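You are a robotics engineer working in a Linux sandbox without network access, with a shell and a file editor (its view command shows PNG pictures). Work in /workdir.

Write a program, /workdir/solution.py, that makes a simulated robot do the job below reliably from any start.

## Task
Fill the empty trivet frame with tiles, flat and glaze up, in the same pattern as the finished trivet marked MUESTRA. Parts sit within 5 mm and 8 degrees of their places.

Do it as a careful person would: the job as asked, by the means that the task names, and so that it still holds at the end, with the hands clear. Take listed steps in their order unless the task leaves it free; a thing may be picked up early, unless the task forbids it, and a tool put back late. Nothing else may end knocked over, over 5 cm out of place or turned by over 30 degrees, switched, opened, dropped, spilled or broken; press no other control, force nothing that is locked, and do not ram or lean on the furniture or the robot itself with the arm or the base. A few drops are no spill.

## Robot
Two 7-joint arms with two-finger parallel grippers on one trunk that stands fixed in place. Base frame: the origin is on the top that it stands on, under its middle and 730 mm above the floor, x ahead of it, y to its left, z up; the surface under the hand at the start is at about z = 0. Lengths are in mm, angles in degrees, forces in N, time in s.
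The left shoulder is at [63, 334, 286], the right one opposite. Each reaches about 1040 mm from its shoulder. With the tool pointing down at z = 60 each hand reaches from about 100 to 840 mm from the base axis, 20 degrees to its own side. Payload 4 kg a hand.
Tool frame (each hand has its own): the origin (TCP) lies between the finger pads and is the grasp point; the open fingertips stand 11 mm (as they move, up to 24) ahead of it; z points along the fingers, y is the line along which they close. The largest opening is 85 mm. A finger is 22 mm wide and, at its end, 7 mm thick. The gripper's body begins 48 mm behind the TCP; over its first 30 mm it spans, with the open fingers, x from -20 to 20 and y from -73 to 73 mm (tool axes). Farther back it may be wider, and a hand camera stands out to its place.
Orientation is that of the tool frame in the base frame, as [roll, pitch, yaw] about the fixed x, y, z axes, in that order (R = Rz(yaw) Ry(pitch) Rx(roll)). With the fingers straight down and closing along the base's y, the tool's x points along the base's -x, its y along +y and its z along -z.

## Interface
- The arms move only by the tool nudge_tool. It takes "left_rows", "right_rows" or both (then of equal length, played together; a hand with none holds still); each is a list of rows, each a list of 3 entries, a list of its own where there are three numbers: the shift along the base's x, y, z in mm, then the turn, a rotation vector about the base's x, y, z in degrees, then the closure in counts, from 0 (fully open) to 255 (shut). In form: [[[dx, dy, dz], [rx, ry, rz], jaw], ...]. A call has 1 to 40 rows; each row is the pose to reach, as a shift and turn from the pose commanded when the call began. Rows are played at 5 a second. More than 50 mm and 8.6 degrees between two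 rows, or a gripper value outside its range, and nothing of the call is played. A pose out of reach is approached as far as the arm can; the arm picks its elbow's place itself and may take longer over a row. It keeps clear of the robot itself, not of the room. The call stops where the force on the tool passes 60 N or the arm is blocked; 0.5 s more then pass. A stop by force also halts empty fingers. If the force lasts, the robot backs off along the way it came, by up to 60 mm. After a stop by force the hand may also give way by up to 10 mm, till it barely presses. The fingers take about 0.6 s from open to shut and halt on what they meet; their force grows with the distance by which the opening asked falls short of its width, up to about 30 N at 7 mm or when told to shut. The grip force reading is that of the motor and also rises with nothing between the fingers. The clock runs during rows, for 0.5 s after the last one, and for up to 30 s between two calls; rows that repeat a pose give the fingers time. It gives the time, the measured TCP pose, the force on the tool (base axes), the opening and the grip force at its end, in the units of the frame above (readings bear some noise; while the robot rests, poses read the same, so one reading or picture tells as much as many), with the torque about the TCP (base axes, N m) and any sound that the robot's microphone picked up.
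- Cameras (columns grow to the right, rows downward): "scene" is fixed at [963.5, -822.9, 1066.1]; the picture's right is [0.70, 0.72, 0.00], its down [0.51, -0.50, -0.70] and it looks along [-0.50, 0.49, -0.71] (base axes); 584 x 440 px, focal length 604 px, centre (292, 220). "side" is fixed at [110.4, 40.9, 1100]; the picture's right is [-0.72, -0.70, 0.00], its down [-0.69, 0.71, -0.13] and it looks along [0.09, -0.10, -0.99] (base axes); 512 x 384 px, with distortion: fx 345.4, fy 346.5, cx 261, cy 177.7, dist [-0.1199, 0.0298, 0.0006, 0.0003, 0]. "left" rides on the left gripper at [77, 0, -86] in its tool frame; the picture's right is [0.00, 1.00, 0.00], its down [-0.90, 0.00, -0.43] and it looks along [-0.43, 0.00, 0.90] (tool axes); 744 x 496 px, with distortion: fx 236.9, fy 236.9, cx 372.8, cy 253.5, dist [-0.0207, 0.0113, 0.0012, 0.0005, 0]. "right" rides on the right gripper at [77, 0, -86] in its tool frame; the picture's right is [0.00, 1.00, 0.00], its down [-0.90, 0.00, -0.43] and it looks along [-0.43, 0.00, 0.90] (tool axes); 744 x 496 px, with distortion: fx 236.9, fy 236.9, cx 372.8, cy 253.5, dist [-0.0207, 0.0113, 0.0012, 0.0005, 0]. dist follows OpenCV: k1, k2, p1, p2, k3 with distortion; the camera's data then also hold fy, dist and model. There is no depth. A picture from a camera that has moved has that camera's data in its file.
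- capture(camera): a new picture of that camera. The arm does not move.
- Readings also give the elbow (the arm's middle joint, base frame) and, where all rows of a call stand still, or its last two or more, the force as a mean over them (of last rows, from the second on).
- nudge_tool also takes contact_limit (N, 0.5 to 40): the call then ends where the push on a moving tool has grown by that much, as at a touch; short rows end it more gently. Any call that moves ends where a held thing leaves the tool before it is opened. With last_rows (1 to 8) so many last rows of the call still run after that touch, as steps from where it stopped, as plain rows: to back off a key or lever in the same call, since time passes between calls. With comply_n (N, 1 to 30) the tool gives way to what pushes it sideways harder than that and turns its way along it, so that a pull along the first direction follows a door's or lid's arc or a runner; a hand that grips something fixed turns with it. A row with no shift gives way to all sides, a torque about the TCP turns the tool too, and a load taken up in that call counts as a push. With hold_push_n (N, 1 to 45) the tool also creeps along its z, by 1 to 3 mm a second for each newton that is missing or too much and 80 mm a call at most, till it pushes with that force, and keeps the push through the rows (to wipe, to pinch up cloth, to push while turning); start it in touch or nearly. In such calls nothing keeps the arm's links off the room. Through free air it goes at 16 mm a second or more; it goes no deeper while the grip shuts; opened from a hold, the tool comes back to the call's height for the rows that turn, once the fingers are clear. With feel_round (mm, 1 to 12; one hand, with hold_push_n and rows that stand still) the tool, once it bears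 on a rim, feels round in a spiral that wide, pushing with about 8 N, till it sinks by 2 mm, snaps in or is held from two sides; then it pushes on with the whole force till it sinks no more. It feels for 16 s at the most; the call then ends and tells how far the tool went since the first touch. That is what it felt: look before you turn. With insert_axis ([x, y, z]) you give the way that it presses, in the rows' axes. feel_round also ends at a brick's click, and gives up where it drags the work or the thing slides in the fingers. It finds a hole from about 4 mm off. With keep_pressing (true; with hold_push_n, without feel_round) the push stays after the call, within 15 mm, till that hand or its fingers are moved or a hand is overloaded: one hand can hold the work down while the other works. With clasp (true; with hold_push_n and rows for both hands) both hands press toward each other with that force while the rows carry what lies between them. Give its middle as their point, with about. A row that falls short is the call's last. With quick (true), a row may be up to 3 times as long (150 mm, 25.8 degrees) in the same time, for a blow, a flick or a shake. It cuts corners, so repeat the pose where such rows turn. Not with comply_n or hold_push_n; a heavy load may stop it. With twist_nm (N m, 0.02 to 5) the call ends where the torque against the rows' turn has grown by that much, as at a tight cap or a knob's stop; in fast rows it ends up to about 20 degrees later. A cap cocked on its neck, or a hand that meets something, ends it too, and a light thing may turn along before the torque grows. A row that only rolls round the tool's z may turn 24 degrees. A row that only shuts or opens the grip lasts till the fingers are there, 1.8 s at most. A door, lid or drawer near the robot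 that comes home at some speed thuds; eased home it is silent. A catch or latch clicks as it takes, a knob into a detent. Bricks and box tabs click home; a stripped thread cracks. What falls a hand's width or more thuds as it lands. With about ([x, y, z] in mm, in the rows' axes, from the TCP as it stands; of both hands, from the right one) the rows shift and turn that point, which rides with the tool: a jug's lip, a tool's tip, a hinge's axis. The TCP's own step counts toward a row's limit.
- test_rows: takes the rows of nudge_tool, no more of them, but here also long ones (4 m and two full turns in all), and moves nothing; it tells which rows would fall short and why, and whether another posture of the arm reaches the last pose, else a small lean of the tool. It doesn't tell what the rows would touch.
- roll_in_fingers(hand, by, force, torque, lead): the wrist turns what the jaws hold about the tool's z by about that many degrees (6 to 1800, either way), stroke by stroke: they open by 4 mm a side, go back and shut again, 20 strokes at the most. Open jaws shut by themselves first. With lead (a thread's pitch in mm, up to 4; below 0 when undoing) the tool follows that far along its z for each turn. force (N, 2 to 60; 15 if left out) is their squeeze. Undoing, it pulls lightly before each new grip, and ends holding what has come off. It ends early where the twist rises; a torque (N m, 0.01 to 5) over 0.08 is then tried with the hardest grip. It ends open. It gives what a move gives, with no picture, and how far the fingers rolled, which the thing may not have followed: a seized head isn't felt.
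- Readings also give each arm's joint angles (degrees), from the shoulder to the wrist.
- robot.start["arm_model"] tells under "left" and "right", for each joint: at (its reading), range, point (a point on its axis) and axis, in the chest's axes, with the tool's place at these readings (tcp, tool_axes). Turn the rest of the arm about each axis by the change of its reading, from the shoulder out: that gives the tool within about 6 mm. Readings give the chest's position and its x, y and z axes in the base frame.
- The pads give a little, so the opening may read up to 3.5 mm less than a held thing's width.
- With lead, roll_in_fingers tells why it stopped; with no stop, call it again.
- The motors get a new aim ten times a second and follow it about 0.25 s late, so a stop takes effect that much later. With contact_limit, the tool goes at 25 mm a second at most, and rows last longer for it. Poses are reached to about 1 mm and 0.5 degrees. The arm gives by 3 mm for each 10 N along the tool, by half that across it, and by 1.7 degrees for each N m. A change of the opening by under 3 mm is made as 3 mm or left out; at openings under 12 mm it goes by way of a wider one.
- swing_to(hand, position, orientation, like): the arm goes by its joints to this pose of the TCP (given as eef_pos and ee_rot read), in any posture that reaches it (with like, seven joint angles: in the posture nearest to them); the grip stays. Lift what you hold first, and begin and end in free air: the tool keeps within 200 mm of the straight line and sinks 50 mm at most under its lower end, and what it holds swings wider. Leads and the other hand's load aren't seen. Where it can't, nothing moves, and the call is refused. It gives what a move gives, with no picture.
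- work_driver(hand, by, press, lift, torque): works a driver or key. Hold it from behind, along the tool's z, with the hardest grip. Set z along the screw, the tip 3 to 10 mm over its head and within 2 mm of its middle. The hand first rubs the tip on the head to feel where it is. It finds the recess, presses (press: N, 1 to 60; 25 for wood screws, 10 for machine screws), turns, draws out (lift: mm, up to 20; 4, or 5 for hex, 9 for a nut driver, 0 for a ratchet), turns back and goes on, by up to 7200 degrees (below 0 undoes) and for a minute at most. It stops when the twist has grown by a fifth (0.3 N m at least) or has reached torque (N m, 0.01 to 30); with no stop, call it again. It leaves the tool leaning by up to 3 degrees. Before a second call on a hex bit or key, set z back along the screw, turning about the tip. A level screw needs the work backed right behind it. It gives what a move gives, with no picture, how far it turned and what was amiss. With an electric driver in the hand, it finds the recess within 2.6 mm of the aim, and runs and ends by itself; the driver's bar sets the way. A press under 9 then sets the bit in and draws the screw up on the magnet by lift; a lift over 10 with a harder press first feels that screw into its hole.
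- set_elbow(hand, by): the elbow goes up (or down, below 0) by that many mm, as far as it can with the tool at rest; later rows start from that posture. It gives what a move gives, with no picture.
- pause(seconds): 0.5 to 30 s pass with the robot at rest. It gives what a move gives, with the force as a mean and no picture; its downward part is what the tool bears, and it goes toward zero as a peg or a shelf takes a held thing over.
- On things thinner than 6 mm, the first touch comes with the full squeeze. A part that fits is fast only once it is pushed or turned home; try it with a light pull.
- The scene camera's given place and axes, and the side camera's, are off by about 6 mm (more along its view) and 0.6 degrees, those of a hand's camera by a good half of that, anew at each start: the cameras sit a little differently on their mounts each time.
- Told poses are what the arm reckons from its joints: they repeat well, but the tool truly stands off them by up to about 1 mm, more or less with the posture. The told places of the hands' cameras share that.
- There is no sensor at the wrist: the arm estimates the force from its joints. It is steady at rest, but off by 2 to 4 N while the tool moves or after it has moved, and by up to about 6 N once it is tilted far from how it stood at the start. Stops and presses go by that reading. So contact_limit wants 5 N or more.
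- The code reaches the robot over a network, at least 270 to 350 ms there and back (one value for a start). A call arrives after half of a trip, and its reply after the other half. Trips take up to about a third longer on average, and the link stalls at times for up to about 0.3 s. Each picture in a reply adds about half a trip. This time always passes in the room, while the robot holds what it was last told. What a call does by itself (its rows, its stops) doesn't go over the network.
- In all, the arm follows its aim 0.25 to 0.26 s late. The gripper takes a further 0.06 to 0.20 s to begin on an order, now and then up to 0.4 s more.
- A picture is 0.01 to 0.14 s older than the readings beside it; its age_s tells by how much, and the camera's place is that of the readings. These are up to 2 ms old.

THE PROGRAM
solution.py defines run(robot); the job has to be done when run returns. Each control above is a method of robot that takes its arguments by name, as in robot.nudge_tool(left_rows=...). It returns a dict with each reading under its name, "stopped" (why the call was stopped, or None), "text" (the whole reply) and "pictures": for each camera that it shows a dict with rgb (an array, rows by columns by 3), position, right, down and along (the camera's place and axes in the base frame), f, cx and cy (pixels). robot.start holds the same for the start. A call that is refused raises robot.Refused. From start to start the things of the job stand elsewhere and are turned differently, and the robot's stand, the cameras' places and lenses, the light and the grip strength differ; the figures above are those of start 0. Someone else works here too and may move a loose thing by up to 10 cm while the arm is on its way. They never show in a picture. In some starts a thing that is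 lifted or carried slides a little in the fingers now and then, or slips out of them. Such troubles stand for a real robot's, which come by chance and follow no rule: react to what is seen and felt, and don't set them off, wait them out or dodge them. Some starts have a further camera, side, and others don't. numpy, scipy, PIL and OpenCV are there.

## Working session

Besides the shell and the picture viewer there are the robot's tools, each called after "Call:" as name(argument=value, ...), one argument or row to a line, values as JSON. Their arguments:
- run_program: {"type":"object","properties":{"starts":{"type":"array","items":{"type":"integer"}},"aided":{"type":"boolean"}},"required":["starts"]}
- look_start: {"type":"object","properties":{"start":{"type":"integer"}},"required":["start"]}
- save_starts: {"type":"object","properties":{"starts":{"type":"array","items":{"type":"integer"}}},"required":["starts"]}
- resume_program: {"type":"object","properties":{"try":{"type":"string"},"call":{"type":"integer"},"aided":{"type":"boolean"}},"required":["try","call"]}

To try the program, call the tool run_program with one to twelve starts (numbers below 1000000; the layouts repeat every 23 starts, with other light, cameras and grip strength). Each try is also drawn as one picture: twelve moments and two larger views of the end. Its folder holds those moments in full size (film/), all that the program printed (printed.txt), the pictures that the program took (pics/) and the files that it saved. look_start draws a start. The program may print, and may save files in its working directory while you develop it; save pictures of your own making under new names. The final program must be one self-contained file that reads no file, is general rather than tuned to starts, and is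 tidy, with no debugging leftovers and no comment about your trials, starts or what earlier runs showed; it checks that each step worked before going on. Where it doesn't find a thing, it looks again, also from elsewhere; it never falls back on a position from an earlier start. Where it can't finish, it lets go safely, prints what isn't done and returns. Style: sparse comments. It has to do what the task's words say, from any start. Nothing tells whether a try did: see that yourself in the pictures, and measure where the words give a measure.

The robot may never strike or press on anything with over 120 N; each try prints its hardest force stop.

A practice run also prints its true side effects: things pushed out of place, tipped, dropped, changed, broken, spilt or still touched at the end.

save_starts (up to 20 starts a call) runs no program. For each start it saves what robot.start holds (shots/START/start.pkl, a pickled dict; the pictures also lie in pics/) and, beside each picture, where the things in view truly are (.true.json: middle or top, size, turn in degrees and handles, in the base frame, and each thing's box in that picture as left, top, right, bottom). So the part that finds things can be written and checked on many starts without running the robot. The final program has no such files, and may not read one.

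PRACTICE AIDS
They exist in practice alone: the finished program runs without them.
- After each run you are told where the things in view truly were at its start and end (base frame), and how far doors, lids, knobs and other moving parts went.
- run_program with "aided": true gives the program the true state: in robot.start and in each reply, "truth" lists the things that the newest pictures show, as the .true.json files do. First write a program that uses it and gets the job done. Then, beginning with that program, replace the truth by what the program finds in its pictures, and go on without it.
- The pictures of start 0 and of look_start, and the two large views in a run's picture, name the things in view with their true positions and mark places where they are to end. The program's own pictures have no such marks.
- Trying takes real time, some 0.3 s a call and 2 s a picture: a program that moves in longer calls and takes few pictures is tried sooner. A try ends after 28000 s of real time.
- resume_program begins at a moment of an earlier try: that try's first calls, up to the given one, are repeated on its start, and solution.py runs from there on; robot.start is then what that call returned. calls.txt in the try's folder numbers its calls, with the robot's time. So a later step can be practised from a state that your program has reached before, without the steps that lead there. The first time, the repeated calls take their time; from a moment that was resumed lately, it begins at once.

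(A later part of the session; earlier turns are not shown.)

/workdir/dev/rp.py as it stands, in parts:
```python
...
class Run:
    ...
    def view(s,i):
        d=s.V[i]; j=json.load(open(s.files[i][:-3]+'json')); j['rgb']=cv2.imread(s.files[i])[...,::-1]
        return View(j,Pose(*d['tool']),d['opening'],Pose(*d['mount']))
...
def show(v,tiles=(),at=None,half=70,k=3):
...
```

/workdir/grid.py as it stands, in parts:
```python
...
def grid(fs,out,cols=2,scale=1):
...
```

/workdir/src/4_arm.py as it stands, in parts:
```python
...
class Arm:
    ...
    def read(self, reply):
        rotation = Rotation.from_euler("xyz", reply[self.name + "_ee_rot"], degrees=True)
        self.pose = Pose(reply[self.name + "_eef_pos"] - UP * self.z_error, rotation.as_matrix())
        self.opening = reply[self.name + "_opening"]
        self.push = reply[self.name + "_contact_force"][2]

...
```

```bash
cd /workdir && cat src/5_job.py
```

```text
# ---------------------------------------------------------------- the job

DEPTH = 4.8  # how far the fingertips reach down a tile's flanks
ROUNDS = 70

Plan = namedtuple("Plan", "cost arm tile grip index aim")


def cheapest(plans):
    return sorted(plans, key=lambda plan: plan.cost)


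def crowding(room):
    return 0.4 * max(0, 4 - room) ** 2


class Job:
    def __init__(self, robot):
        self.robot = robot
        self.arms = [Arm(robot, "right"), Arm(robot, "left")]
        self.world = World([arm.shoulder for arm in self.arms] + [np.zeros(3)])
        self.failures = []
        self.surveys = 0

    def use(self, arm):
        for other in self.arms:
            if other is not arm:
                other.park()
        self.arm = arm

    # Looking

    def look(self, pose=None):
        if pose:
            self.arm.travel(pose)
        view = self.arm.view()
        self.world.update(view)
        return view

    def survey(self):
        """Look over the whole table, each time from other places."""
        heading, ahead = [(0, 0), (50, 50), (-50, -25)][self.surveys % 3]
        self.surveys += 1
        views = []
        for arm in self.arms:
            self.use(arm)
            for x, y in ((480, 130), (290, 130), (450, 420), (235, 575)):
                pose = downward([x + ahead, y * arm.side, 260], heading * arm.side)
                views.append((arm, self.look(pose)))
                if self.world.frame_seen and not arm.calibrated:
                    self.calibrate()
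        self.world.tiles = list(self.world.seated().values())
        for arm, view in views:
            view.cam = view.tool @ arm.mount
            self.world.update(view)

    def missing(self):
        """What has yet to be found."""
        world = self.world
        if not (world.frame and world.sample):
            return ["the sample" if world.frame else "the empty frame"]
        needed = Counter((colour, slot.shape.name) for colour, slot in zip(world.pattern, SLOTS))
        found = Counter((tile.colour, tile.shape.name) for tile in world.tiles)
        return [f"a {colour} {shape}" for colour, shape in (needed - found).elements()]

    def look_around(self, point):
        """Seek what has gone from a place, from above and from two sides."""
        for twist in (0, -70, 70):
            self.look(self.arm.viewpoint(point, twist, 210))
            if not self.missing():
                return

    def look_at_frame(self):
        for z in (130, 260):
            twist = np.clip(self.arm.twist(self.arm.aim), -90, 90)
            self.look(self.arm.viewpoint(self.world.frame.p, twist, z))
            if self.world.frame_seen:
                return
        self.world.frame = None
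        raise Setback("the frame is no longer where it was seen")

    def calibrate(self):
        """Touch the frame's floor for the hand's height, then fit its camera's mount."""
        arm, world = self.arm, self.world
        self.look_at_frame()
        for point in world.frame @ np.vstack([UP * FLOOR, square(50, FLOOR)]):
            touching = downward(point + UP * fingertip(0), bearing(point - arm.shoulder))
            if arm.reaches(touching) and world.room(touching @ finger_points(0)).min() > 1:
                arm.travel(touching.moved(UP * 40), opening=0)
                arm.follow([touching.moved(UP * 3)], 25, touch=12)
                free = arm.push
                arm.follow([touching.moved(-UP * 2.5)], 5, touch=14)
                if arm.push > free + 3 and abs(arm.pose.p[2] - touching.p[2]) < 2.5:
                    arm.z_error = arm.pose.p[2] - touching.p[2]
                    arm.aim = arm.aim.moved(-UP * arm.z_error)
                break
        views = []
        for twist, z in ((-120, 70), (-40, 70), (40, 70), (120, 70), (0, 200)):
            pose = arm.viewpoint(world.frame.p, twist, z)
            if world.room(pose @ HAND_POINTS).min() > 5 and arm.can_follow(arm.arc(arm.aim, pose)):
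                arm.travel(pose)
                views.append(arm.view())
        arm.mount, arm.calibrated = calibrate(arm.mount, views, world.frame), True

    # Planning

    def due(self):
        """The empty slots whose turn it is."""
        seated = self.world.seated()
        empty = [index for index in range(len(SLOTS)) if index not in seated]
        return [index for index in empty if SLOTS[index].stage == min(SLOTS[i].stage for i in empty)]

    def suits(self, tile, index):
        return tile.colour == self.world.pattern[index] and tile.shape is SLOTS[index].shape

    def wanted(self):
        return [tile for tile in self.world.loose()
                if any(self.suits(tile, index) for index in self.due())]

    def hand_room(self, poses, grips, skip):
        """The room around the hand for each grip of a tile at the matching pose."""
        points = [pose @ grip_pose(grip) @ np.vstack([finger_points(grip.width, grip.spread),
                                                      HAND_POINTS])
                  for pose, grip in zip(poses, grips)]
        return self.world.room(np.array(points), skip).min(1) if points else []

    def picks(self, arm, tile, grips):
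        """The grips by which the arm can take the tile, with their costs."""
        grips = [grip for grip in grips if arm.reaches(tile.pose @ grip_pose(grip))]
        for grip, room in zip(grips, self.hand_room([tile.pose] * len(grips), grips, tile)):
            pose = tile.pose @ grip_pose(grip)
            tried = sum(1 + 4 * (other is arm and norm(rotvec(pose.R @ failed.R.T)) < 15)
                        for other, failed in self.failures if norm(failed.p - pose.p) < 25)
            if room > 0.3:
                yield grip, (crowding(room) + tried + (arm.twist(pose) / 90) ** 2
                             + 2 * (arm is not self.arm) + 6 / (grip.spread - grip.width))

    def direct_plans(self, arms, tiles):
        """Ways to take a level tile with upright fingers and set it into its slot."""
        world, plans = self.world, []
        for arm, tile in itertools.product(arms, tiles):
            slots = [index for index in self.due() if self.suits(tile, index)]
            if not (slots and tile.level):
                continue
            shifts = (0, -5, 5) if SLOTS[slots[0]].stage == 1 else (0,)
            picks = list(self.picks(arm, tile, [
                Grip(angle, width, width + play, DEPTH, shift, 0, 0)
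                for angle, width in tile.shape.grips[:4] for play in (12, 6) for shift in shifts]))
            options = [Plan(cost, arm, tile, grip, index, SLOTS[index].aim.moved(0, UP * yaw))
                       for grip, cost in picks for index in slots
                       for yaw in range(0, 360, tile.shape.period)]
            options = [plan for plan in options
                       if arm.reaches_upright(world.frame @ plan.aim.p)
                       and arm.reaches(world.frame @ plan.aim @ grip_pose(plan.grip))]
            lift = UP * (DEPTH + 2) * (SLOTS[slots[0]].stage == 2)
            rooms = self.hand_room([world.frame @ plan.aim.moved(lift) for plan in options],
                                   [plan.grip._replace(spread=plan.grip.width + 5)
                                    for plan in options], tile)
            for plan, room in zip(options, rooms):
                first, last = (pose @ grip_pose(plan.grip)
                               for pose in (tile.pose, world.frame @ plan.aim))
                shared = all(other.reaches_upright(world.frame @ plan.aim.p) for other in self.arms)
                plans.append(plan._replace(
                    cost=plan.cost + crowding(room + 2) + norm(last.p - first.p) / 150 + 2 * shared
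                    + (arm.twist(last) / 90) ** 2 + abs(arm.twist(last) - arm.twist(first)) / 120))
        return cheapest(plans)

    def rough_plans(self, arms, tiles):
        """Ways to take a tile anyhow, to lay it down flat where it can be taken well."""
        plans = []
        for arm, tile in itertools.product(arms, tiles):
            grips = [Grip(angle, width, min(width + play, OPENINGS[-1]), depth, 0, lean, roll)
                     for angle, width in tile.shape.grips
                     for play, depth in ((14, 8), (8, 10), (8, 7), (6, 4))
                     for lean in range(-36, 37, 12) for roll in (0, -12, 12)]
            for grip, cost in self.picks(arm, tile, grips):
                pose = tile.pose @ grip_pose(grip)
                bite = grip.depth + (11 * abs(grip.lean) - grip.width * abs(grip.roll)) / 115
                cost += (0.3 * max(0, 8 - bite) ** 2 + abs(grip.lean) / 12 + abs(grip.roll) / 6
                         + 4 * (grip.width > 60) + 10 * abs(pose.R[2, 1]) + pose.tilt / 20)
                plans.append(Plan(cost, arm, tile, grip, None, None))
        return cheapest(plans)

    def strays(self):
        """Tiles that lie in or over the frame without being seated."""
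        opening = hull(self.world.frame @ square(INNER, 0))
        return [tile for tile in self.world.loose()
                if gap(hull(tile.solid), opening, np.zeros(2)) < 0]

    def plans(self, arms, tiles):
        return self.direct_plans(arms, tiles) or self.rough_plans(arms, tiles)

    # Handling

    def inspect(self, plan):
        """Look at a planned tile from close by."""
        arm, world, place = self.arm, self.world, plan.tile.pose.p
        twist = np.clip(arm.twist(plan.tile.pose @ grip_pose(plan.grip)), -100, 100)
        view = self.look(arm.viewpoint(place, twist))
        near = [tile for tile in world.tiles if tile.colour == plan.tile.colour
                and norm(tile.pose.p - place) < 25 and tile.shown_by(view)]
        if not near:
            world.tiles = [tile for tile in world.tiles if tile is not plan.tile]
            raise Setback(f"a {plan.tile.colour} tile is no longer where it was seen")
        return min(near, key=lambda tile: norm(tile.pose.p - place))

    def take(self, plan):
        arm, tile, grip = self.arm, plan.tile, plan.grip
        goal = tile.pose @ grip_pose(grip)
        self.failures.append((arm, goal))
        above = goal.moved(tile.pose.R[:, 2] * 20)
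        arm.travel(above.moved(UP * (HOVER - 15 - above.p[2])), opening=grip.spread)
        if arm.follow([above, goal], 25, touch=12) and norm(arm.pose.p - goal.p) > 2:
            raise Setback("the fingers met something on their way down")
        arm.settle(goal, 0.7)
        arm.grip(0)
        if abs(arm.opening - grip.width) > (4.5 if plan.aim is None else 2):
            arm.grip(grip.spread)
            raise Setback("the fingers did not close on the tile's flanks")
        self.world.tiles.remove(tile)
        arm.held = tile.at(arm.pose.inv() @ tile.pose)
        if plan.aim:
            self.measure_hold(arm.view(), (3, 3, 0.01, 0.01, 0.01, 3))

    def measure_hold(self, view, slack):
        arm = self.arm
        edges = tile_edges(arm.held.shape, arm.held.colour)
        alike = [tile.solid for tile in self.world.tiles if tile.colour == arm.held.colour]
        result = fit(edges, arm.held.pose, [view.without(alike).within(view.tool)], slack, (12, 5, 2))
        if result.support > 0.7:
            arm.held = arm.held.at(result.pose)
        return result

    def look_while_holding(self):
        """Update the world and the hold. Tells how far the tile has moved in the fingers."""
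        arm = self.arm
        view, before = arm.view(), arm.held.solid
        result = self.measure_hold(view, (3, 1, 0.01, 0.01, 0.01, 1))
        if result.cost > 0.25 or norm(arm.held.solid - before).max() > 0.9:
            result = self.measure_hold(view, (6, 1, 3, 2, 15, 2))
        self.world.update(view.without([arm.pose @ arm.held.solid]))
        return norm(arm.held.solid - before).max() if result.support > 0.7 else np.inf

    def carry(self, goal):
        """Carry the held tile to a tool pose, low, and over as few things as may be."""
        arm = self.arm
        outline = np.vstack([arm.held.solid, arm.held.pose @ arm.held.shape.points[::3]])

        def heights(bow):
            poses = arm.arc(arm.aim, goal, bow)
            return self.world.height_under(np.array([pose @ outline for pose in poses])).max(1)

        bow = min(range(-120, 81, 40),
                  key=lambda bow: heights(bow).max() + heights(bow).mean() + abs(bow + 20) / 20)
        hang = -(arm.held.solid @ arm.aim.R.T)[:, 2].min()
        z = max(np.clip(heights(bow).max(), FLOOR + THICK, 85) + hang + 8, goal.p[2])
        arm.rise(z)
        ends = [pose.moved(UP * (z - pose.p[2])) for pose in (arm.aim, goal)]
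        arm.follow(arm.arc(*ends, bow) + [goal], 120)

    def release(self):
        """Let go of the held tile, note where it should lie, and lift the hand."""
        arm = self.arm
        tile, arm.held = arm.held.at(arm.pose @ arm.held.pose), None
        top = THICK + nearest(self.world.grounds(tile), tile.pose.p[2] - THICK)
        self.world.tiles.append(tile.at(tile.pose.levelled(top)))
        arm.grip(arm.opening + 5)
        arm.rise(HOVER - 20)
        self.look(arm.viewpoint(tile.pose.p, np.clip(arm.twist(arm.aim), -100, 100)))

    def lay_aside(self):
        """Lay the held tile flat on a free spot from which it can reach a slot."""
        arm, world = self.arm, self.world
        arm.rise(arm.pose.p[2] + FLOOR + THICK + 8 - (arm.pose @ arm.held.solid)[:, 2].min())
        self.look_while_holding()
        spots, lack = world.free_spots()
        cost = lack * 15 + norm(spots - arm.pose.p) + 0.3 * norm(spots - world.frame.p)
        slots = [world.frame @ slot.aim.p for index, slot in enumerate(SLOTS)
                 if self.suits(arm.held, index) and index not in world.seated()]
        takers = [other for other in self.arms if any(map(other.reaches_upright, slots))]
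        cost += 1000 * np.all([other.spare_reach(spots + UP * (WRIST + 32)) < 25
                               for other in takers or self.arms], 0)
        for spot in spots[np.argsort(cost)[:400:2]]:
            goals = [flat(spot + UP * THICK, yaw) @ arm.held.pose.inv() for yaw in range(0, 360, 20)]
            goals = [goal for goal in goals if arm.reaches(goal) and abs(arm.twist(goal)) < 110
                     and world.room(goal @ HAND_POINTS).min() > 5]
            goals.sort(key=lambda goal: abs(arm.twist(goal) - arm.twist(arm.aim)))
            if goals and arm.can_follow(arm.arc(arm.aim, goals[0])):
                self.carry(goals[0].moved(UP * 24))
                self.look_while_holding()
                if world.height_under(arm.pose @ arm.held.solid).max() > BOARD:
                    raise Setback("the spot for a tile is no longer free")
                break
        self.put_down()

    def put_down(self):
        arm, world = self.arm, self.world
        points = arm.pose @ np.vstack([arm.held.solid, finger_points(arm.opening)])
        ground = BOARD * (world.terrain.at(world.terrain.off_board, points[:8].mean(0)) < 0)
        arm.follow([arm.aim.moved(UP * (ground + 0.5 - points[:, 2].min()))], 15, touch=9)
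        self.release()

    def insert(self, plan):
        """Lower the held tile into its slot, and try again a little aside where it catches."""
        arm, world = self.arm, self.world
        over = UP * (THICK + 6)

        def tool(pose):
            return world.frame @ pose @ arm.held.pose.inv()

        self.carry(tool(plan.aim.moved(over)))
        for aside in ([0, 0, 0], [0, 0, 0], [0, 1, 0], [0, -1, 0], [2, 0, 0], [-2, 0, 0]):
            if self.look_while_holding() > 1.2:
                raise Setback("the tile has slid in the fingers")
            if not world.frame_seen:
                raise Setback("the frame is no longer where it was seen")
            entry, play = world.entry(plan.index, plan.aim, 2.5)
            if play < 0.2:
                raise Setback("a slot is too narrow")
            entry = entry @ Pose(aside)
            self.glide(tool(entry.moved(UP * (THICK + 2))))
            arm.settle(tool(entry.moved(UP * (THICK + 2))))
            fingers = tool(entry) @ finger_points(arm.opening, arm.opening + 5)
            lift = next((lift for lift in np.arange(1, 10, 0.2)
                         if world.room(fingers + UP * lift).min() > 0.7), None)
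            if lift is None:
                raise Setback("the fingers have no room at a slot")
            goal = tool(entry.moved(UP * lift))
            self.glide(goal)
            if arm.pose.p[2] < goal.p[2] + 1.2 and self.look_while_holding() < 1.2:
                if lift < 3 and SLOTS[plan.index].stage < 2:
                    home = world.entry(plan.index, plan.aim, 0.2)[0]
                    self.glide(tool(home.moved(UP * (lift - 0.7))))
                return self.release()
            arm.follow([arm.aim.moved(UP * (tool(entry.moved(over)).p[2] - arm.aim.p[2]))], 40)
        raise Setback("the tile catches at its slot")

    def glide(self, goal):
        """A short, slow, guarded move that allows for the arm's present error."""
        arm = self.arm
        error = np.clip(arm.aim.p - arm.pose.p, -1, 1)
        spin = np.clip(rotvec(arm.aim.R @ arm.pose.R.T), -0.5, 0.5)
        arm.follow([goal.moved(error, spin)], 6, touch=9)

    # The whole

    def step(self):
        """Move one tile."""
        wanted = self.wanted()
        plans = self.plans(self.arms, self.strays()) or self.plans(self.arms, wanted)
        if not plans:
            for tile in wanted:
                self.use(min(self.arms, key=lambda arm: norm(arm.shoulder - tile.pose.p)))
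                self.look(self.arm.viewpoint(tile.pose.p, 0, 140))
            raise Setback("no tile for the next places can be taken")
        self.use(plans[0].arm)
        arm, tile = self.arm, self.inspect(plans[0])
        if tile not in self.world.loose():
            return
        for plan in self.plans([arm], [tile])[:12]:
            poses = [arm.aim, tile.pose @ grip_pose(plan.grip)]
            if plan.aim:
                poses.append(self.world.frame @ plan.aim @ grip_pose(plan.grip))
            if arm.can_follow([pose for ends in zip(poses, poses[1:]) for pose in arm.arc(*ends)]):
                self.take(plan)
                return self.insert(plan) if plan.aim else self.lay_aside()
            self.failures.append((arm, poses[1]))
        self.failures.append((arm, plans[0].tile.pose @ grip_pose(plans[0].grip)))

    def recover(self):
        if self.arm.held:
            self.lay_aside()
        self.look_around(self.arm.pose.p)

    def work(self):
        for arm in self.arms:
            arm.park()
        world, upset = self.world, False
        for _ in range(ROUNDS):
            try:
                fresh = [arm for arm in self.arms if not arm.calibrated]
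                if upset:
                    self.recover()
                    upset = False
                elif self.missing() and not (world.frame and world.sample and self.wanted()):
                    if self.surveys >= 7:
                        return
                    self.survey()
                elif fresh:
                    self.use(fresh[0])
                    self.calibrate()
                elif self.due():
                    self.step()
                else:
                    self.look_at_frame()
                    if not self.due():
                        return
            except (Setback, self.robot.Refused) as setback:
                print(f"Trying again: {setback}")
                upset = True

    def finish(self):
        if self.arm.held:
            self.put_down()
        self.arm.park()
        empty = len(SLOTS) - len(self.world.seated())
        if empty:
            print(f"Not done: {empty} of the {len(SLOTS)} places lack a seated tile.",
                  *[f"Not found: {thing}." for thing in self.missing()])
        else:
            print("Done: all tiles lie flat in the sample's pattern.")


def run(robot):
    job = Job(robot)
    job.work()
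    job.finish()
```

```bash
cd /workdir && ls dev tries* runs* 2>/dev/null | head -80; cat dev/suffix.py dev/ed.py dev/ev.sh dev/lg.sh dev/rp.py
```

```text
dev:
ba.py
bench.py
ed.py
ev.sh
lg.sh
prof.py
rp.py
suffix.py
t1.py
t2.py
t3.py
t4.py
t5.py
t6.py
t7.py
tub.py

runs:
003_start0
004_start0
004_start23
005_start15
006_start23
007_start0
007_start15
007_start17
007_start6
008_start15
# ---------------------------------------------------------------- DEV
import pickle, time, traceback
np.set_printoptions(precision=1, suppress=True, linewidth=200)
LOG = open("dev.txt", "w"); VIEWS = []; CLOCK = [0, 0]
def log(*a): print(f"[{CLOCK[0]:.0f} c{CLOCK[1]}]", *a, file=LOG, flush=True)
def P(p): return f"{p.p} y{p.yaw:.1f} t{tipping(p.R[:, 2] * np.sign(p.R[2, 2]))[:2]}"
class Spy:
    def __init__(s, r): s.r = r; s.start = r.start; s.Refused = r.Refused
    def __getattr__(s, n):
        def f(**k):
            CLOCK[1] += 1
            try: o = getattr(s.r, n)(**k)
            except s.Refused as e: log("REFUSED", n, e); raise
            CLOCK[0] = o.get("t", CLOCK[0]); s.last = o
            if n == "test_rows" and "short" in o["text"]: log("TEST", o["text"][:260])
            if n == "swing_to": log("swing", o[k["hand"] + "_joint angles"], o["stopped"])
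            if "sound" in o or "heard" in o.get("text", ""): log("SOUND", o["text"][-150:].replace("\n", "|"))
            return o
        return f
def hook(cls, name, after=None, before=None):
    old = getattr(cls, name)
    def new(self, *a, **k):
        if before: before(self, *a, **k)
        try: r = old(self, *a, **k)
        except Setback as e:
            if not getattr(e, "seen", 0): e.seen = 1; log("SETBACK", name, e)
            raise
        if after: after(self, r, *a, **k)
        return r
    setattr(cls, name, new)
hook(Arm, "play", lambda s, r, poses, **k: log("  play", s.name[0], len(poses), poses[-1].p, "e", s.pose.p - poses[-1].p, rotvec(s.pose.R @ poses[-1].R.T), "F", s.push, "op", s.opening, "J3/7", s.robot.last[s.name + "_joint angles"][2::4], r or ""))
def _v(s, v): VIEWS.append(dict(call=CLOCK[1], hand=s.name, tool=(s.pose.p, s.pose.R), mount=(s.mount.p, s.mount.R), opening=s.opening, held=s.held and (s.held.colour, s.held.pose.p, s.held.pose.R), frame=JOB.world.frame and (JOB.world.frame.p, JOB.world.frame.R), sample=JOB.world.sample and (JOB.world.sample.p, JOB.world.sample.R), pattern=JOB.world.pattern, tiles=[(t.colour, t.shape.name, t.pose.p, t.pose.R, t.blur) for t in JOB.world.tiles]))
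hook(Arm, "view", _v)
def _b(s, v): s._old = {t: t.pose for t in s.tiles}
def _a(s, r, v):
    log("  view", len(VIEWS) - 1, "frame", s.frame_seen and P(s.frame), "n", len(s.tiles), "seated", len(s.seated()), *[f"-{t.colour}{t.pose.p}" for t in s._old if t not in s.tiles], *[f"+{t.colour}{P(t.pose)}" for t in s.tiles if t not in s._old], *[f"~{t.colour}{P(t.pose)}" for t in s.tiles if t in s._old and norm(t.pose.p - s._old[t].p) > 5])
hook(World, "update", _a, _b)
hook(World, "entry", lambda s, r, i, aim, w: log("  entry", w, r[0].p - SLOTS[i].pose.p, round(r[0].yaw - aim.yaw, 1), "play %.2f" % r[1]))
hook(Job, "survey", lambda s, r: log("SURVEY", s.missing(), s.world.pattern and "".join(c[0] for c in s.world.pattern), s.world.sample and P(s.world.sample)))
hook(Job, "calibrate", lambda s, r: log("CALIB", s.arm.name, "z %.2f" % s.arm.z_error, s.arm.mount.p, Rotation.from_matrix(s.arm.mount.R).as_euler("xyz", degrees=True).round(2).tolist()))
hook(Job, "take", None, lambda s, p: log("TAKE", p.arm.name, p.tile.colour, P(p.tile.pose), np.array(p.grip), "slot", p.index, "cost %.1f" % p.cost))
hook(Job, "measure_hold", lambda s, r, v, sl: log("  hold", "free" if sl[2] > 1 else "", r.pose.p.round(2).tolist(), P(r.pose).split("]", 1)[1], r.seen, "%.2f %.2f" % (r.support, r.cost)))
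def seats(w): return " ".join(f"{i}:{(SLOTS[i].aim.inv() @ w.frame.inv() @ t.pose).p[:2]}{wrap(t.pose.yaw - (w.frame @ SLOTS[i].pose).yaw, t.shape.period):+.1f}" for i, t in w.seated().items())
hook(Job, "release", lambda s, r: log("RELEASED", seats(s.world)))
for n in ("inspect", "insert", "lay_aside", "step", "recover"): hook(Job, n)
def run(robot):
    global JOB
    JOB = job = Job(Spy(robot)); t0 = time.process_time()
    try:
        job.work(); job.finish()
    except Exception: traceback.print_exc(); log(traceback.format_exc()); print(traceback.format_exc()[-700:])
    w = job.world
    if w.frame and w.seated(): print("t", CLOCK, "cpu %.0f" % (time.process_time() - t0), "worst", np.max([t.miss(w.frame @ SLOTS[i].pose) for i, t in w.seated().items()], 0))
    pickle.dump(VIEWS, open("views.pkl", "wb"))
def sub(f,*pairs):
    p='/workdir/'+f; s=open(p).read()
    for a,b in zip(pairs[::2],pairs[1::2]):
        assert s.count(a)==1,(s.count(a),a); s=s.replace(a,b)
    open(p,'w').write(s)
def cut(f,a,b,new):
    p='/workdir/'+f; s=open(p).read(); i=s.index(a); j=s.index(b,i) if b else len(s)
    open(p,'w').write(s[:i]+new+s[j:])
G,V,W,A,J=['src/'+n+'.py' for n in('1_geometry','2_vision','3_world','4_arm','5_job')]
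#!/bin/bash
grep -v "  play\|  view\|  hold\|  entry\|RELEASED\|swing" runs/$1/dev.txt | sed 's/t\[-0\.  0\.\]//g; s/  */ /g; s/\[ /[/g' | cut -c1-${3:-170} | head -${2:-40}
#!/bin/bash
# lg.sh run from to  (call numbers)
awk -v a=$2 -v b=$3 '{c=$2; gsub(/[c\]]/,"",c); if (c+0>=a && c+0<=b) print}' runs/$1*/dev.txt | sed 's/t\[-0\.  0\.\]//g; s/  */ /g; s/\[ /[/g' | cut -c1-${4:-230}
import glob,pickle,time,sys,json
exec("".join(open(f).read() for f in sorted(glob.glob('src/*.py'))))
sys.path.insert(0,'.'); from grid import grid
np.set_printoptions(precision=1,suppress=True,linewidth=200)
def P(p): return f'{p.p} y{p.yaw:.1f} t{p.tilt:.1f}'
class Run:
    def __init__(s,name):
        s.dir=glob.glob(f'runs/{name}')[0]; s.V=pickle.load(open(s.dir+'/views.pkl','rb'))
        s.files=sorted([f for f in glob.glob(s.dir+'/pics/*.png') if '/000_' not in f],key=lambda f:int(f.split('/')[-1].split('_')[0]))
    def view(s,i):
        d=s.V[i]; j=json.load(open(s.files[i][:-3]+'json')); j['rgb']=cv2.imread(s.files[i])[...,::-1]
        return View(j,Pose(*d['tool']),d['opening'],Pose(*d['mount']))
    def tiles(s,i): return [Tile(c,SQUARE if n=='square' else DIAMOND,Pose(p,R),b) for c,n,p,R,b in s.V[min(i,len(s.V)-1)]['tiles']]
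    def frame(s,i): return Pose(*s.V[i]['frame'])
    def held(s,i):
        h=s.V[i]['held']; return h and Tile(h[0],SQUARE if h[0]=='blue' else DIAMOND,Pose(h[1],h[2]))
    def world(s,i):
        w=World([np.array([60,330.,0]),np.array([60,-330.,0]),np.zeros(3)]); d=s.V[i]
        w.frame=d['frame'] and Pose(*d['frame']); w.sample=d['sample'] and Pose(*d['sample']); w.pattern=d['pattern']; w.tiles=s.tiles(i)
        w.terrain.table=hull(np.array([[-100,-850],[750,-850],[750,700],[-100,700]])); return w
def show(v,tiles=(),at=None,half=70,k=3):
    im=cv2.cvtColor(np.uint8(np.clip(v.rgb,0,255)),cv2.COLOR_RGB2BGR)
    if at is None: k=1
    im=cv2.resize(im,None,fx=k,fy=k,interpolation=cv2.INTER_CUBIC)
    for t in tiles:
        px=(v.project(t.pose@t.shape.corners)+.5)*k-.5
        if np.abs(px).max()<5000: cv2.polylines(im,[np.int32(px*16)],True,(255,255,255) if t.level else (0,0,255),1,cv2.LINE_AA,4)
    if at is None: return im
    return cv2.getRectSubPix(im,(2*half*k,2*half*k),tuple(float(x) for x in (v.project(np.array(at,float))*k).round()+.5))
```

```bash
cd /workdir && ls runs/007_start17 runs/007_start15 && cat dev/t7.py dev/t5.py grid.py && dev/ev.sh 007_start17 60
```

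```text
runs/007_start15:
calls.txt
dev.txt
film
film.png
pics
printed.txt
solution.py
views.pkl

runs/007_start17:
calls.txt
dev.txt
film
film.png
pics
printed.txt
solution.py
views.pkl
exec(open('dev/rp.py').read())
r=Run(sys.argv[1]); upto=int(sys.argv[2]); X=float(sys.argv[3]); w=r.world(0); ims=[]
T=w.terrain; ix=int((X+150)/5); iy=slice(int((100+900)/5),int((260+900)/5))
for i,d in enumerate(r.V):
    if d['call']>upto: break
    v=r.view(i)
    if v.cam.p[2]<170: continue
    x=r.world(i+1); before=T.empty[:,iy,ix].copy()
    T.update(v,[p@np.vstack([square(OUTER,0),square(OUTER,24)]) for p in (x.frame,x.sample) if p]+[t.solid for t in x.tiles])
    n=(T.empty[:,iy,ix]!=before).sum()
    if n: print(i,v.cam.p,n); im=show(v); m=v.masks['wood']|v.masks['table']; im[m,0]=255; ims.append(im)
for z,e in list(zip(T.HEIGHTS,T.empty))[::-1]: print(z,''.join('.' if k else '#' for k in e[iy,ix]),sep='\t')
grid(ims[-4:],'v/a.png',2,.8)
import glob,pickle,time,sys
exec("".join(open(f).read() for f in sorted(glob.glob('src/*.py'))))
sys.path.insert(0,'.'); from grid import grid
np.set_printoptions(precision=1,suppress=True,linewidth=170)
def P(p): return f'{p.p} y{p.yaw:.1f} t{p.tilt:.0f}'
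class R: start=pickle.load(open('shots/15/start.pkl','rb'))
job=Job(R); w=job.world
L=pickle.load(open('runs/005_start15/log.pkl','rb')); vs=[]
t=time.time()
for _,c,o in L[:6]:
    a=job.arms[c=='left']; a.read(o); vs.append(View(o['pictures'][c],a.pose,a.opening,a.mount))
print(time.time()-t)
for v in vs: w.track_trivets(v)
print(time.time()-t, P(w.frame), w.sample and P(w.sample), w.pattern)
if not w.sample:
    for v in vs:
        for p in find_trivets(v,w.terrain.table): print(P(p),read_pattern(v,p))
    w.sample=flat([480,-240,0],0); w.pattern=['blue','green','yellow']*4
for v in vs: w.update(v)
for v in vs: w.track_tiles(v)
print(time.time()-t,job.missing())
for k in w.tiles: print(k.colour,k.shape.name,P(k.pose),int(k.blur))
for k in w.tiles:
    if k.colour=='black': continue
    job.due=lambda:[i for i in range(12) if w.pattern[i]==k.colour]
    t=time.time(); ps=job.plans(job.arms,[k])
    if not ps: print(k.colour,k.pose.p,'NONE'); continue
    p=ps[0]; print(k.colour,k.pose.p,len(ps),p.arm.name,round(p.cost,1),np.array(p.grip),p.index,round(time.time()-t,2))
s,l=w.free_spots(); print((l==0).sum())
T=w.terrain
im=np.zeros(T.wood.shape+(3,),np.uint8); im[T.wood<0]=(150,200,150); im[T.layers[0][1]<0]=(60,90,140)
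for p in s[l==0]: im[int((p[1]+900)/5),int((p[0]+150)/5)]=(255,255,255)
h=np.uint8((~T.empty).sum(0)*40); grid([im,cv2.applyColorMap(h,cv2.COLORMAP_JET)],'v/a.png',2,2.5)
import sys,cv2,numpy as np
def grid(fs,out,cols=2,scale=1):
    ims=[cv2.imread(f) if isinstance(f,str) else f for f in fs]
    h=max(i.shape[0] for i in ims); w=max(i.shape[1] for i in ims)
    ims=[cv2.copyMakeBorder(i,0,h-i.shape[0],0,w-i.shape[1],0) for i in ims]
    for i,f in zip(ims,fs):
        if isinstance(f,str): cv2.putText(i,f.split('/')[-1][:-4],(5,h-8),0,0.7,(0,255,255),2)
    while len(ims)%cols: ims.append(np.zeros_like(ims[0]))
    g=np.vstack([np.hstack(ims[i:i+cols]) for i in range(0,len(ims),cols)])
    if scale!=1: g=cv2.resize(g,None,fx=scale,fy=scale,interpolation=cv2.INTER_AREA if scale<1 else cv2.INTER_CUBIC)
    cv2.imwrite(out,g)
if __name__=='__main__': grid(sys.argv[3:],'v/a.png',int(sys.argv[1]),float(sys.argv[2]))
[57 c28] CALIB right z -0.10 [74.7 -0.9 -87.7] [-25.54, -0.12, 89.97]
[86 c41] SURVEY [] bgybgybgybgy [503.8 -250.6 0. ] y3.9 
[124 c63] CALIB left z 0.00 [76.2 3. -85.7] [-25.9, 0.14, 89.93]
[128 c66] TAKE left blue [216.8 136.1 22. ] y-39.4 [-45. 42.8 54.8 4.8 0. 0. 0. ] slot 3 cost 3.1
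[167 c89] TAKE right blue [322.7 -567.1 22. ] y-29.4 [-45. 42.8 54.8 4.8 0. 0. 0. ] slot 9 cost 4.6
[198 c110] TAKE right blue [113.6 -582.4 14. ] y21.8 [-45. 42.8 54.8 4.8 0. 0. 0. ] slot 0 cost 6.4
[232 c130] TAKE right blue [464.5 102.5 21.1] y-31.6 t[0.4 17. ] [45. 42.8 50.8 10. 0. 0. 0. ] slot None cost 2.5
[265 c150] TAKE left blue [420.4 58.4 22. ] y-18.5 [-45. 42.8 54.8 4.8 0. 0. 0. ] slot 6 cost 3.5
[298 c171] TAKE left green [312.5 41.1 22. ] y-97.3 [22.5 29.9 41.9 4.8 5. 0. 0. ] slot 4 cost 2.9
[330 c192] TAKE left green [359.9 128.4 22. ] y169.3 [157.5 29.9 41.9 4.8 -5. 0. 0. ] slot 10 cost 22.1
[335 c194] SETBACK take the fingers met something on their way down
[340 c200] TAKE left green [359.8 128.1 22. ] y169.0 [157.5 29.9 41.9 4.8 -5. 0. 0. ] slot 10 cost 27.1
[345 c202] SETBACK take the fingers met something on their way down
[359 c210] TAKE right green [358.8 128.8 22. ] y169.0 [157.5 29.9 41.9 4.8 5. 0. 0. ] slot 1 cost 27.1
[368 c214] SETBACK take the fingers did not close on the tile's flanks
[369 c215] SETBACK recover the arm fell short
[380 c221] TAKE right green [461. -429. 20.8] y-48.2 t[-1.5 18. ] [22.5 29.9 43.9 8. 0. 0. 0. ] slot None cost 2.9
[401 c238] TAKE right green [420.3 -419.2 22. ] y-60.2 [22.5 29.9 41.9 4.8 -5. 0. 0. ] slot 1 cost 4.4
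[436 c260] SETBACK inspect a green tile is no longer where it was seen
[450 c267] TAKE left green [373. 151.7 17.8] y-9.3 t[-15.6 1.1] [-22.5 29.9 43.9 8. 0. 12. 12. ] slot None cost 7.3
[454 c269] SETBACK take the fingers met something on their way down
[469 c277] TAKE right green [371.8 144. 22. ] y-15.3 [157.5 29.9 43.9 8. 0. 0. 0. ] slot None cost 5.3
[478 c280] SETBACK take the fingers met something on their way down
[493 c288] TAKE left green [372.3 140.3 22. ] y-15.0 [-22.5 29.9 41.9 4.8 -5. 0. 0. ] slot 10 cost 39.1
[496 c290] SETBACK take the fingers met something on their way down
[501 c296] TAKE left green [370.9 130.2 22. ] y-19.5 [-22.5 29.9 41.9 4.8 -5. 0. 0. ] slot 10 cost 44.0
[504 c298] SETBACK take the fingers met something on their way down
[510 c304] TAKE left green [370.7 128.4 22. ] y-20.2 [22.5 29.9 35.9 4.8 5. 0. 0. ] slot 7 cost 13.4
[514 c306] SETBACK take the fingers met something on their way down
[520 c312] TAKE left green [370.5 128.6 22. ] y-20.6 [22.5 29.9 35.9 4.8 5. 0. 0. ] slot 7 cost 18.4
[534 c316] SETBACK take the fingers did not close on the tile's flanks
[541 c322] TAKE left green [369.3 122.8 22. ] y-19.9 [22.5 29.9 35.9 4.8 -5. 0. 0. ] slot 10 cost 20.2
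[554 c326] SETBACK take the fingers did not close on the tile's flanks
[561 c332] TAKE left green [369.2 118.8 22. ] y-21.6 [22.5 29.9 41.9 4.8 -5. 0. 0. ] slot 10 cost 23.6
[575 c337] SETBACK take the fingers did not close on the tile's flanks
[581 c343] TAKE left green [368.6 115.2 22. ] y-21.8 [22.5 29.9 41.9 4.8 -5. 0. 0. ] slot 10 cost 27.6
[595 c348] SETBACK take the fingers did not close on the tile's flanks
[602 c354] TAKE left green [368.6 112.2 22. ] y-21.8 [-22.5 29.9 41.9 4.8 5. 0. 0. ] slot 10 cost 28.0
[606 c356] SETBACK take the fingers met something on their way down
[611 c362] TAKE left green [369.7 110.6 23.6] y-22.0 t[-5.7 1.9] [-22.5 29.9 35.9 4. 0. 36. 0. ] slot None cost 9.9
[615 c364] SETBACK take the fingers met something on their way down
[622 c370] TAKE left green [369. 110.8 22. ] y-21.9 [-22.5 29.9 41.9 4.8 5. 0. 0. ] slot 10 cost 33.9
[626 c372] SETBACK take the fingers met something on their way down
[632 c378] TAKE left green [368.7 110.9 22. ] y-21.9 [22.5 29.9 41.9 4.8 -5. 0. 0. ] slot 10 cost 35.6
[645 c383] SETBACK take the fingers did not close on the tile's flanks
[651 c389] TAKE left green [369.2 107.9 23.2] y-21.8 t[-4.6 0.8] [-90. 78.2 85.3 10. 0. 0. 0. ] slot None cost 14.1
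[657 c391] SETBACK take the fingers met something on their way down
[667 c397] TAKE left green [379. 107.9 40.7] y-29.2 t[40.1 14.7] [-22.5 29.9 43.9 8. 0. 0. 0. ] slot None cost 6.7
[678 c401] SETBACK take the fingers did not close on the tile's flanks
[686 c407] TAKE left green [368.7 108.5 22. ] y-21.8 [22.5 29.9 41.9 4.8 -5. 0. 0. ] slot 10 cost 41.6
[690 c409] SETBACK take the fingers met something on their way down
[696 c415] TAKE left green [368.7 108.5 22. ] y-21.9 [-22.5 29.9 41.9 4.8 0. 0. 0. ] slot 10 cost 42.9
[699 c417] SETBACK take the fingers met something on their way down
[705 c423] TAKE left green [368.7 108.5 22. ] y-21.8 [22.5 29.9 41.9 4.8 -5. 0. 0. ] slot 10 cost 47.6
[718 c428] SETBACK take the fingers did not close on the tile's flanks
[724 c434] TAKE left green [369.4 105.8 22. ] y-21.6 [22.5 29.9 41.9 4.8 -5. 0. 0. ] slot 10 cost 40.6
[740 c440] SETBACK take the fingers did not close on the tile's flanks
[747 c446] TAKE left green [369.2 102.6 22. ] y-21.4 [22.5 29.9 41.9 4.8 -5. 0. 0. ] slot 10 cost 45.6
[760 c451] SETBACK take the fingers did not close on the tile's flanks
[766 c457] TAKE left green [369.8 98.5 22. ] y-21.0 [-22.5 29.9 41.9 4.8 5. 0. 0. ] slot 10 cost 45.9
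```

View /workdir/start0/pics/000_scene.png

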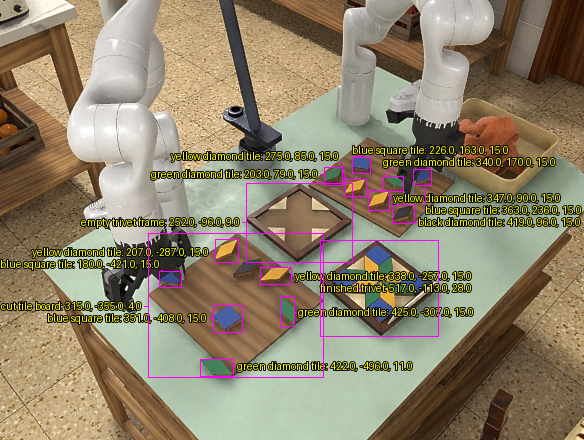

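```bash
cd /workdir && cat > /tmp/a.py <<'E'
exec(open('dev/rp.py').read())
r=Run('007_start17')
for i,d in enumerate(r.V[:70]): print(i,d['call'],d['hand'],d['tool'][0],end=' | ')
ims=[show(r.view(i)) for i in (10,17,18,19)]
grid(ims,'v/a.png',2,1)
E
python3 /tmp/a.py
```

```text
0 4 right [ 480.2 -130.9  259.9] | 1 6 right [ 290.6 -130.1  259.9] | 2 8 right [ 262.  -254.3  129.7] | 3 15 right [ 283.4 -243.3   69.9] | 4 18 right [ 260.7 -254.8   70.2] | 5 21 right [ 268.3 -279.1   69.4] | 6 24 right [ 293.7 -276.    70.3] | 7 28 right [ 259.  -268.6  200. ] | 8 30 right [ 450.5 -420.5  259.6] | 9 32 right [ 235.2 -575.1  259.7] | 10 35 left [480.  130.  260.2] | 11 37 left [290.3 129.8 260.1] | 12 39 left [450.1 419.7 260.5] | 13 41 left [235.1 575.  259.8] | 14 43 left [ 288.9 -244.   129.7] | 15 50 left [ 298.3 -268.2   69.9] | 16 53 left [ 284.7 -245.8   69.7] | 17 56 left [ 261.3 -254.9   70.6] | 18 59 left [ 265.7 -280.4   70. ] | 19 63 left [ 272.1 -245.6  200.7] | 20 65 left [218.5 159.1 100. ] | 21 70 left [216.5 136.1  39.3] | 22 73 left [ 224.1 -210.9   60.5] | 23 78 left [ 225.7 -209.5   41.8] | 24 84 left [ 222.6 -187.9  100.3] | 25 88 right [ 318.3 -547.5  100.4] | 26 93 right [ 323.7 -567.2   39.2] | 27 96 right [ 333.4 -314.7   61.4] | 28 101 right [ 329.1 -312.5   42.2] | 29 107 right [ 311.5 -314.6  100.3] | 30 109 right [  94.8 -574.4   99.7] | 31 114 right [ 113.8 -582.4   31.3] | 32 117 right [ 330.4 -205.5   61.1] | 33 121 right [ 328.4 -207.9   42.6] | 34 127 right [ 330.3 -226.1  100.3] | 35 129 right [451.   98.5 100.2] | 36 136 right [467.7 101.7  64.6] | 37 139 right [419.6  59.4  57.8] | 38 145 right [401.9  51.5 100.2] | 39 149 left [410.2  77.4  99.9] | 40 154 left [420.2  58.2  38.5] | 41 157 left [ 223.  -315.3   60.2] | 42 162 left [ 226.2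 -312.6   40.7] | 43 168 left [ 223.1 -295.3  100. ] | 44 170 left [306.8  60.3 100.1] | 45 175 left [313.2  36.6  40.5] | 46 178 left [ 264.9 -225.    62.2] | 47 183 left [ 266.6 -229.9   43.8] | 48 189 left [ 246.9 -208.1   99.8] | 49 191 left [341.5 140.1 100.4] | 50 197 left [338.8 142.1 209.9] | 51 199 left [342.4 139.4  99.1] | 52 205 left [338.3 143.  209.5] | 53 209 right [342.3 139.6  99.9] | 54 218 right [350.9 109.7 210.5] | 55 220 right [ 443.2 -419.4   99.8] | 56 226 right [ 465.5 -428.5   67.8] | 57 229 right [ 419.6 -419.7   61.4] | 58 235 right [ 404.2 -406.6   99.7] | 59 237 right [ 404.9 -406.5   99.5] | 60 244 right [ 416.7 -416.3   40.3] | 61 247 right [ 313.6 -248.1   62.4] | 62 252 right [ 309.3 -247.9   44. ] | 63 258 right [ 301.7 -259.3   99.5] | 64 260 right [356.7 108.6 100.9] | 65 262 right [345.3  92.1 209.1] | 66 266 left [356.1 162.9  99.8] | 67 272 left [357.9 163.9 210.1] | 68 276 right [354.9 161.4 100.3] | 69 283 right [364.4 130.9 209.8] | 
```

View /workdir/v/a.png

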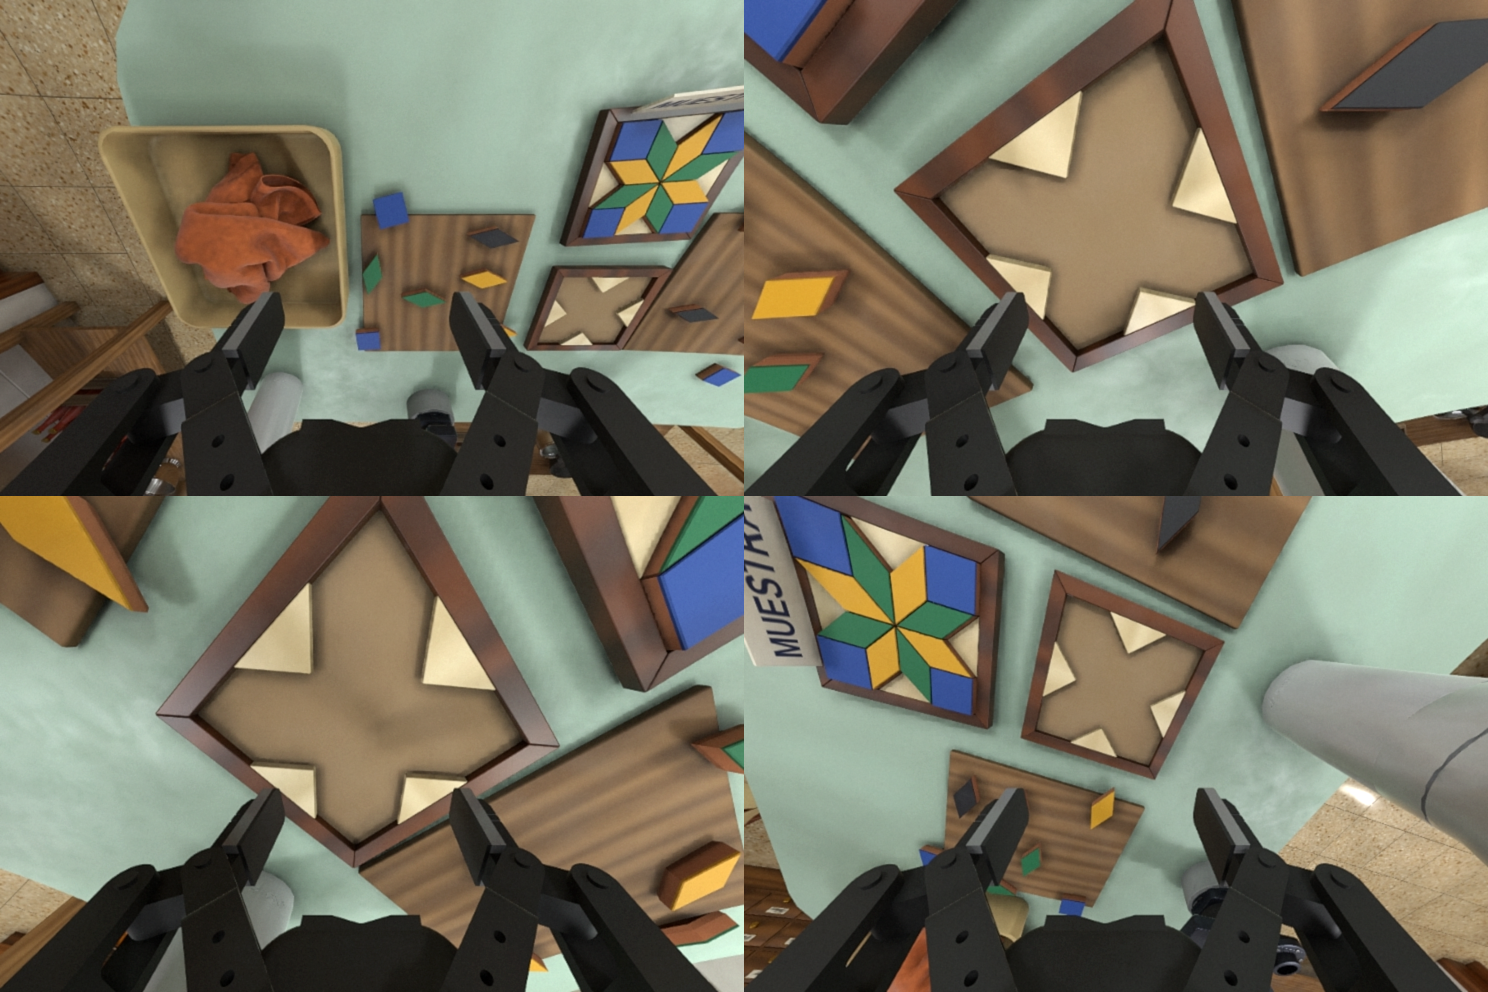

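```bash
cd /workdir && cat > /tmp/a.py <<'E'
exec(open('dev/rp.py').read())
r=Run('007_start17')
ims=[]
def vis(v):
    im=show(v); h,s,val=hsv(v.rgb)
    o=cv2.applyColorMap(np.uint8(np.clip((h-15)/35*255,0,255)),cv2.COLORMAP_JET); o[(h>60)|~v.clear]=90
    return [im,o]
for i in (10,11,49): ims+=vis(r.view(i))
grid(ims,'v/a.png',2,1)
E
python3 /tmp/a.py
```

```text
(no output)
```

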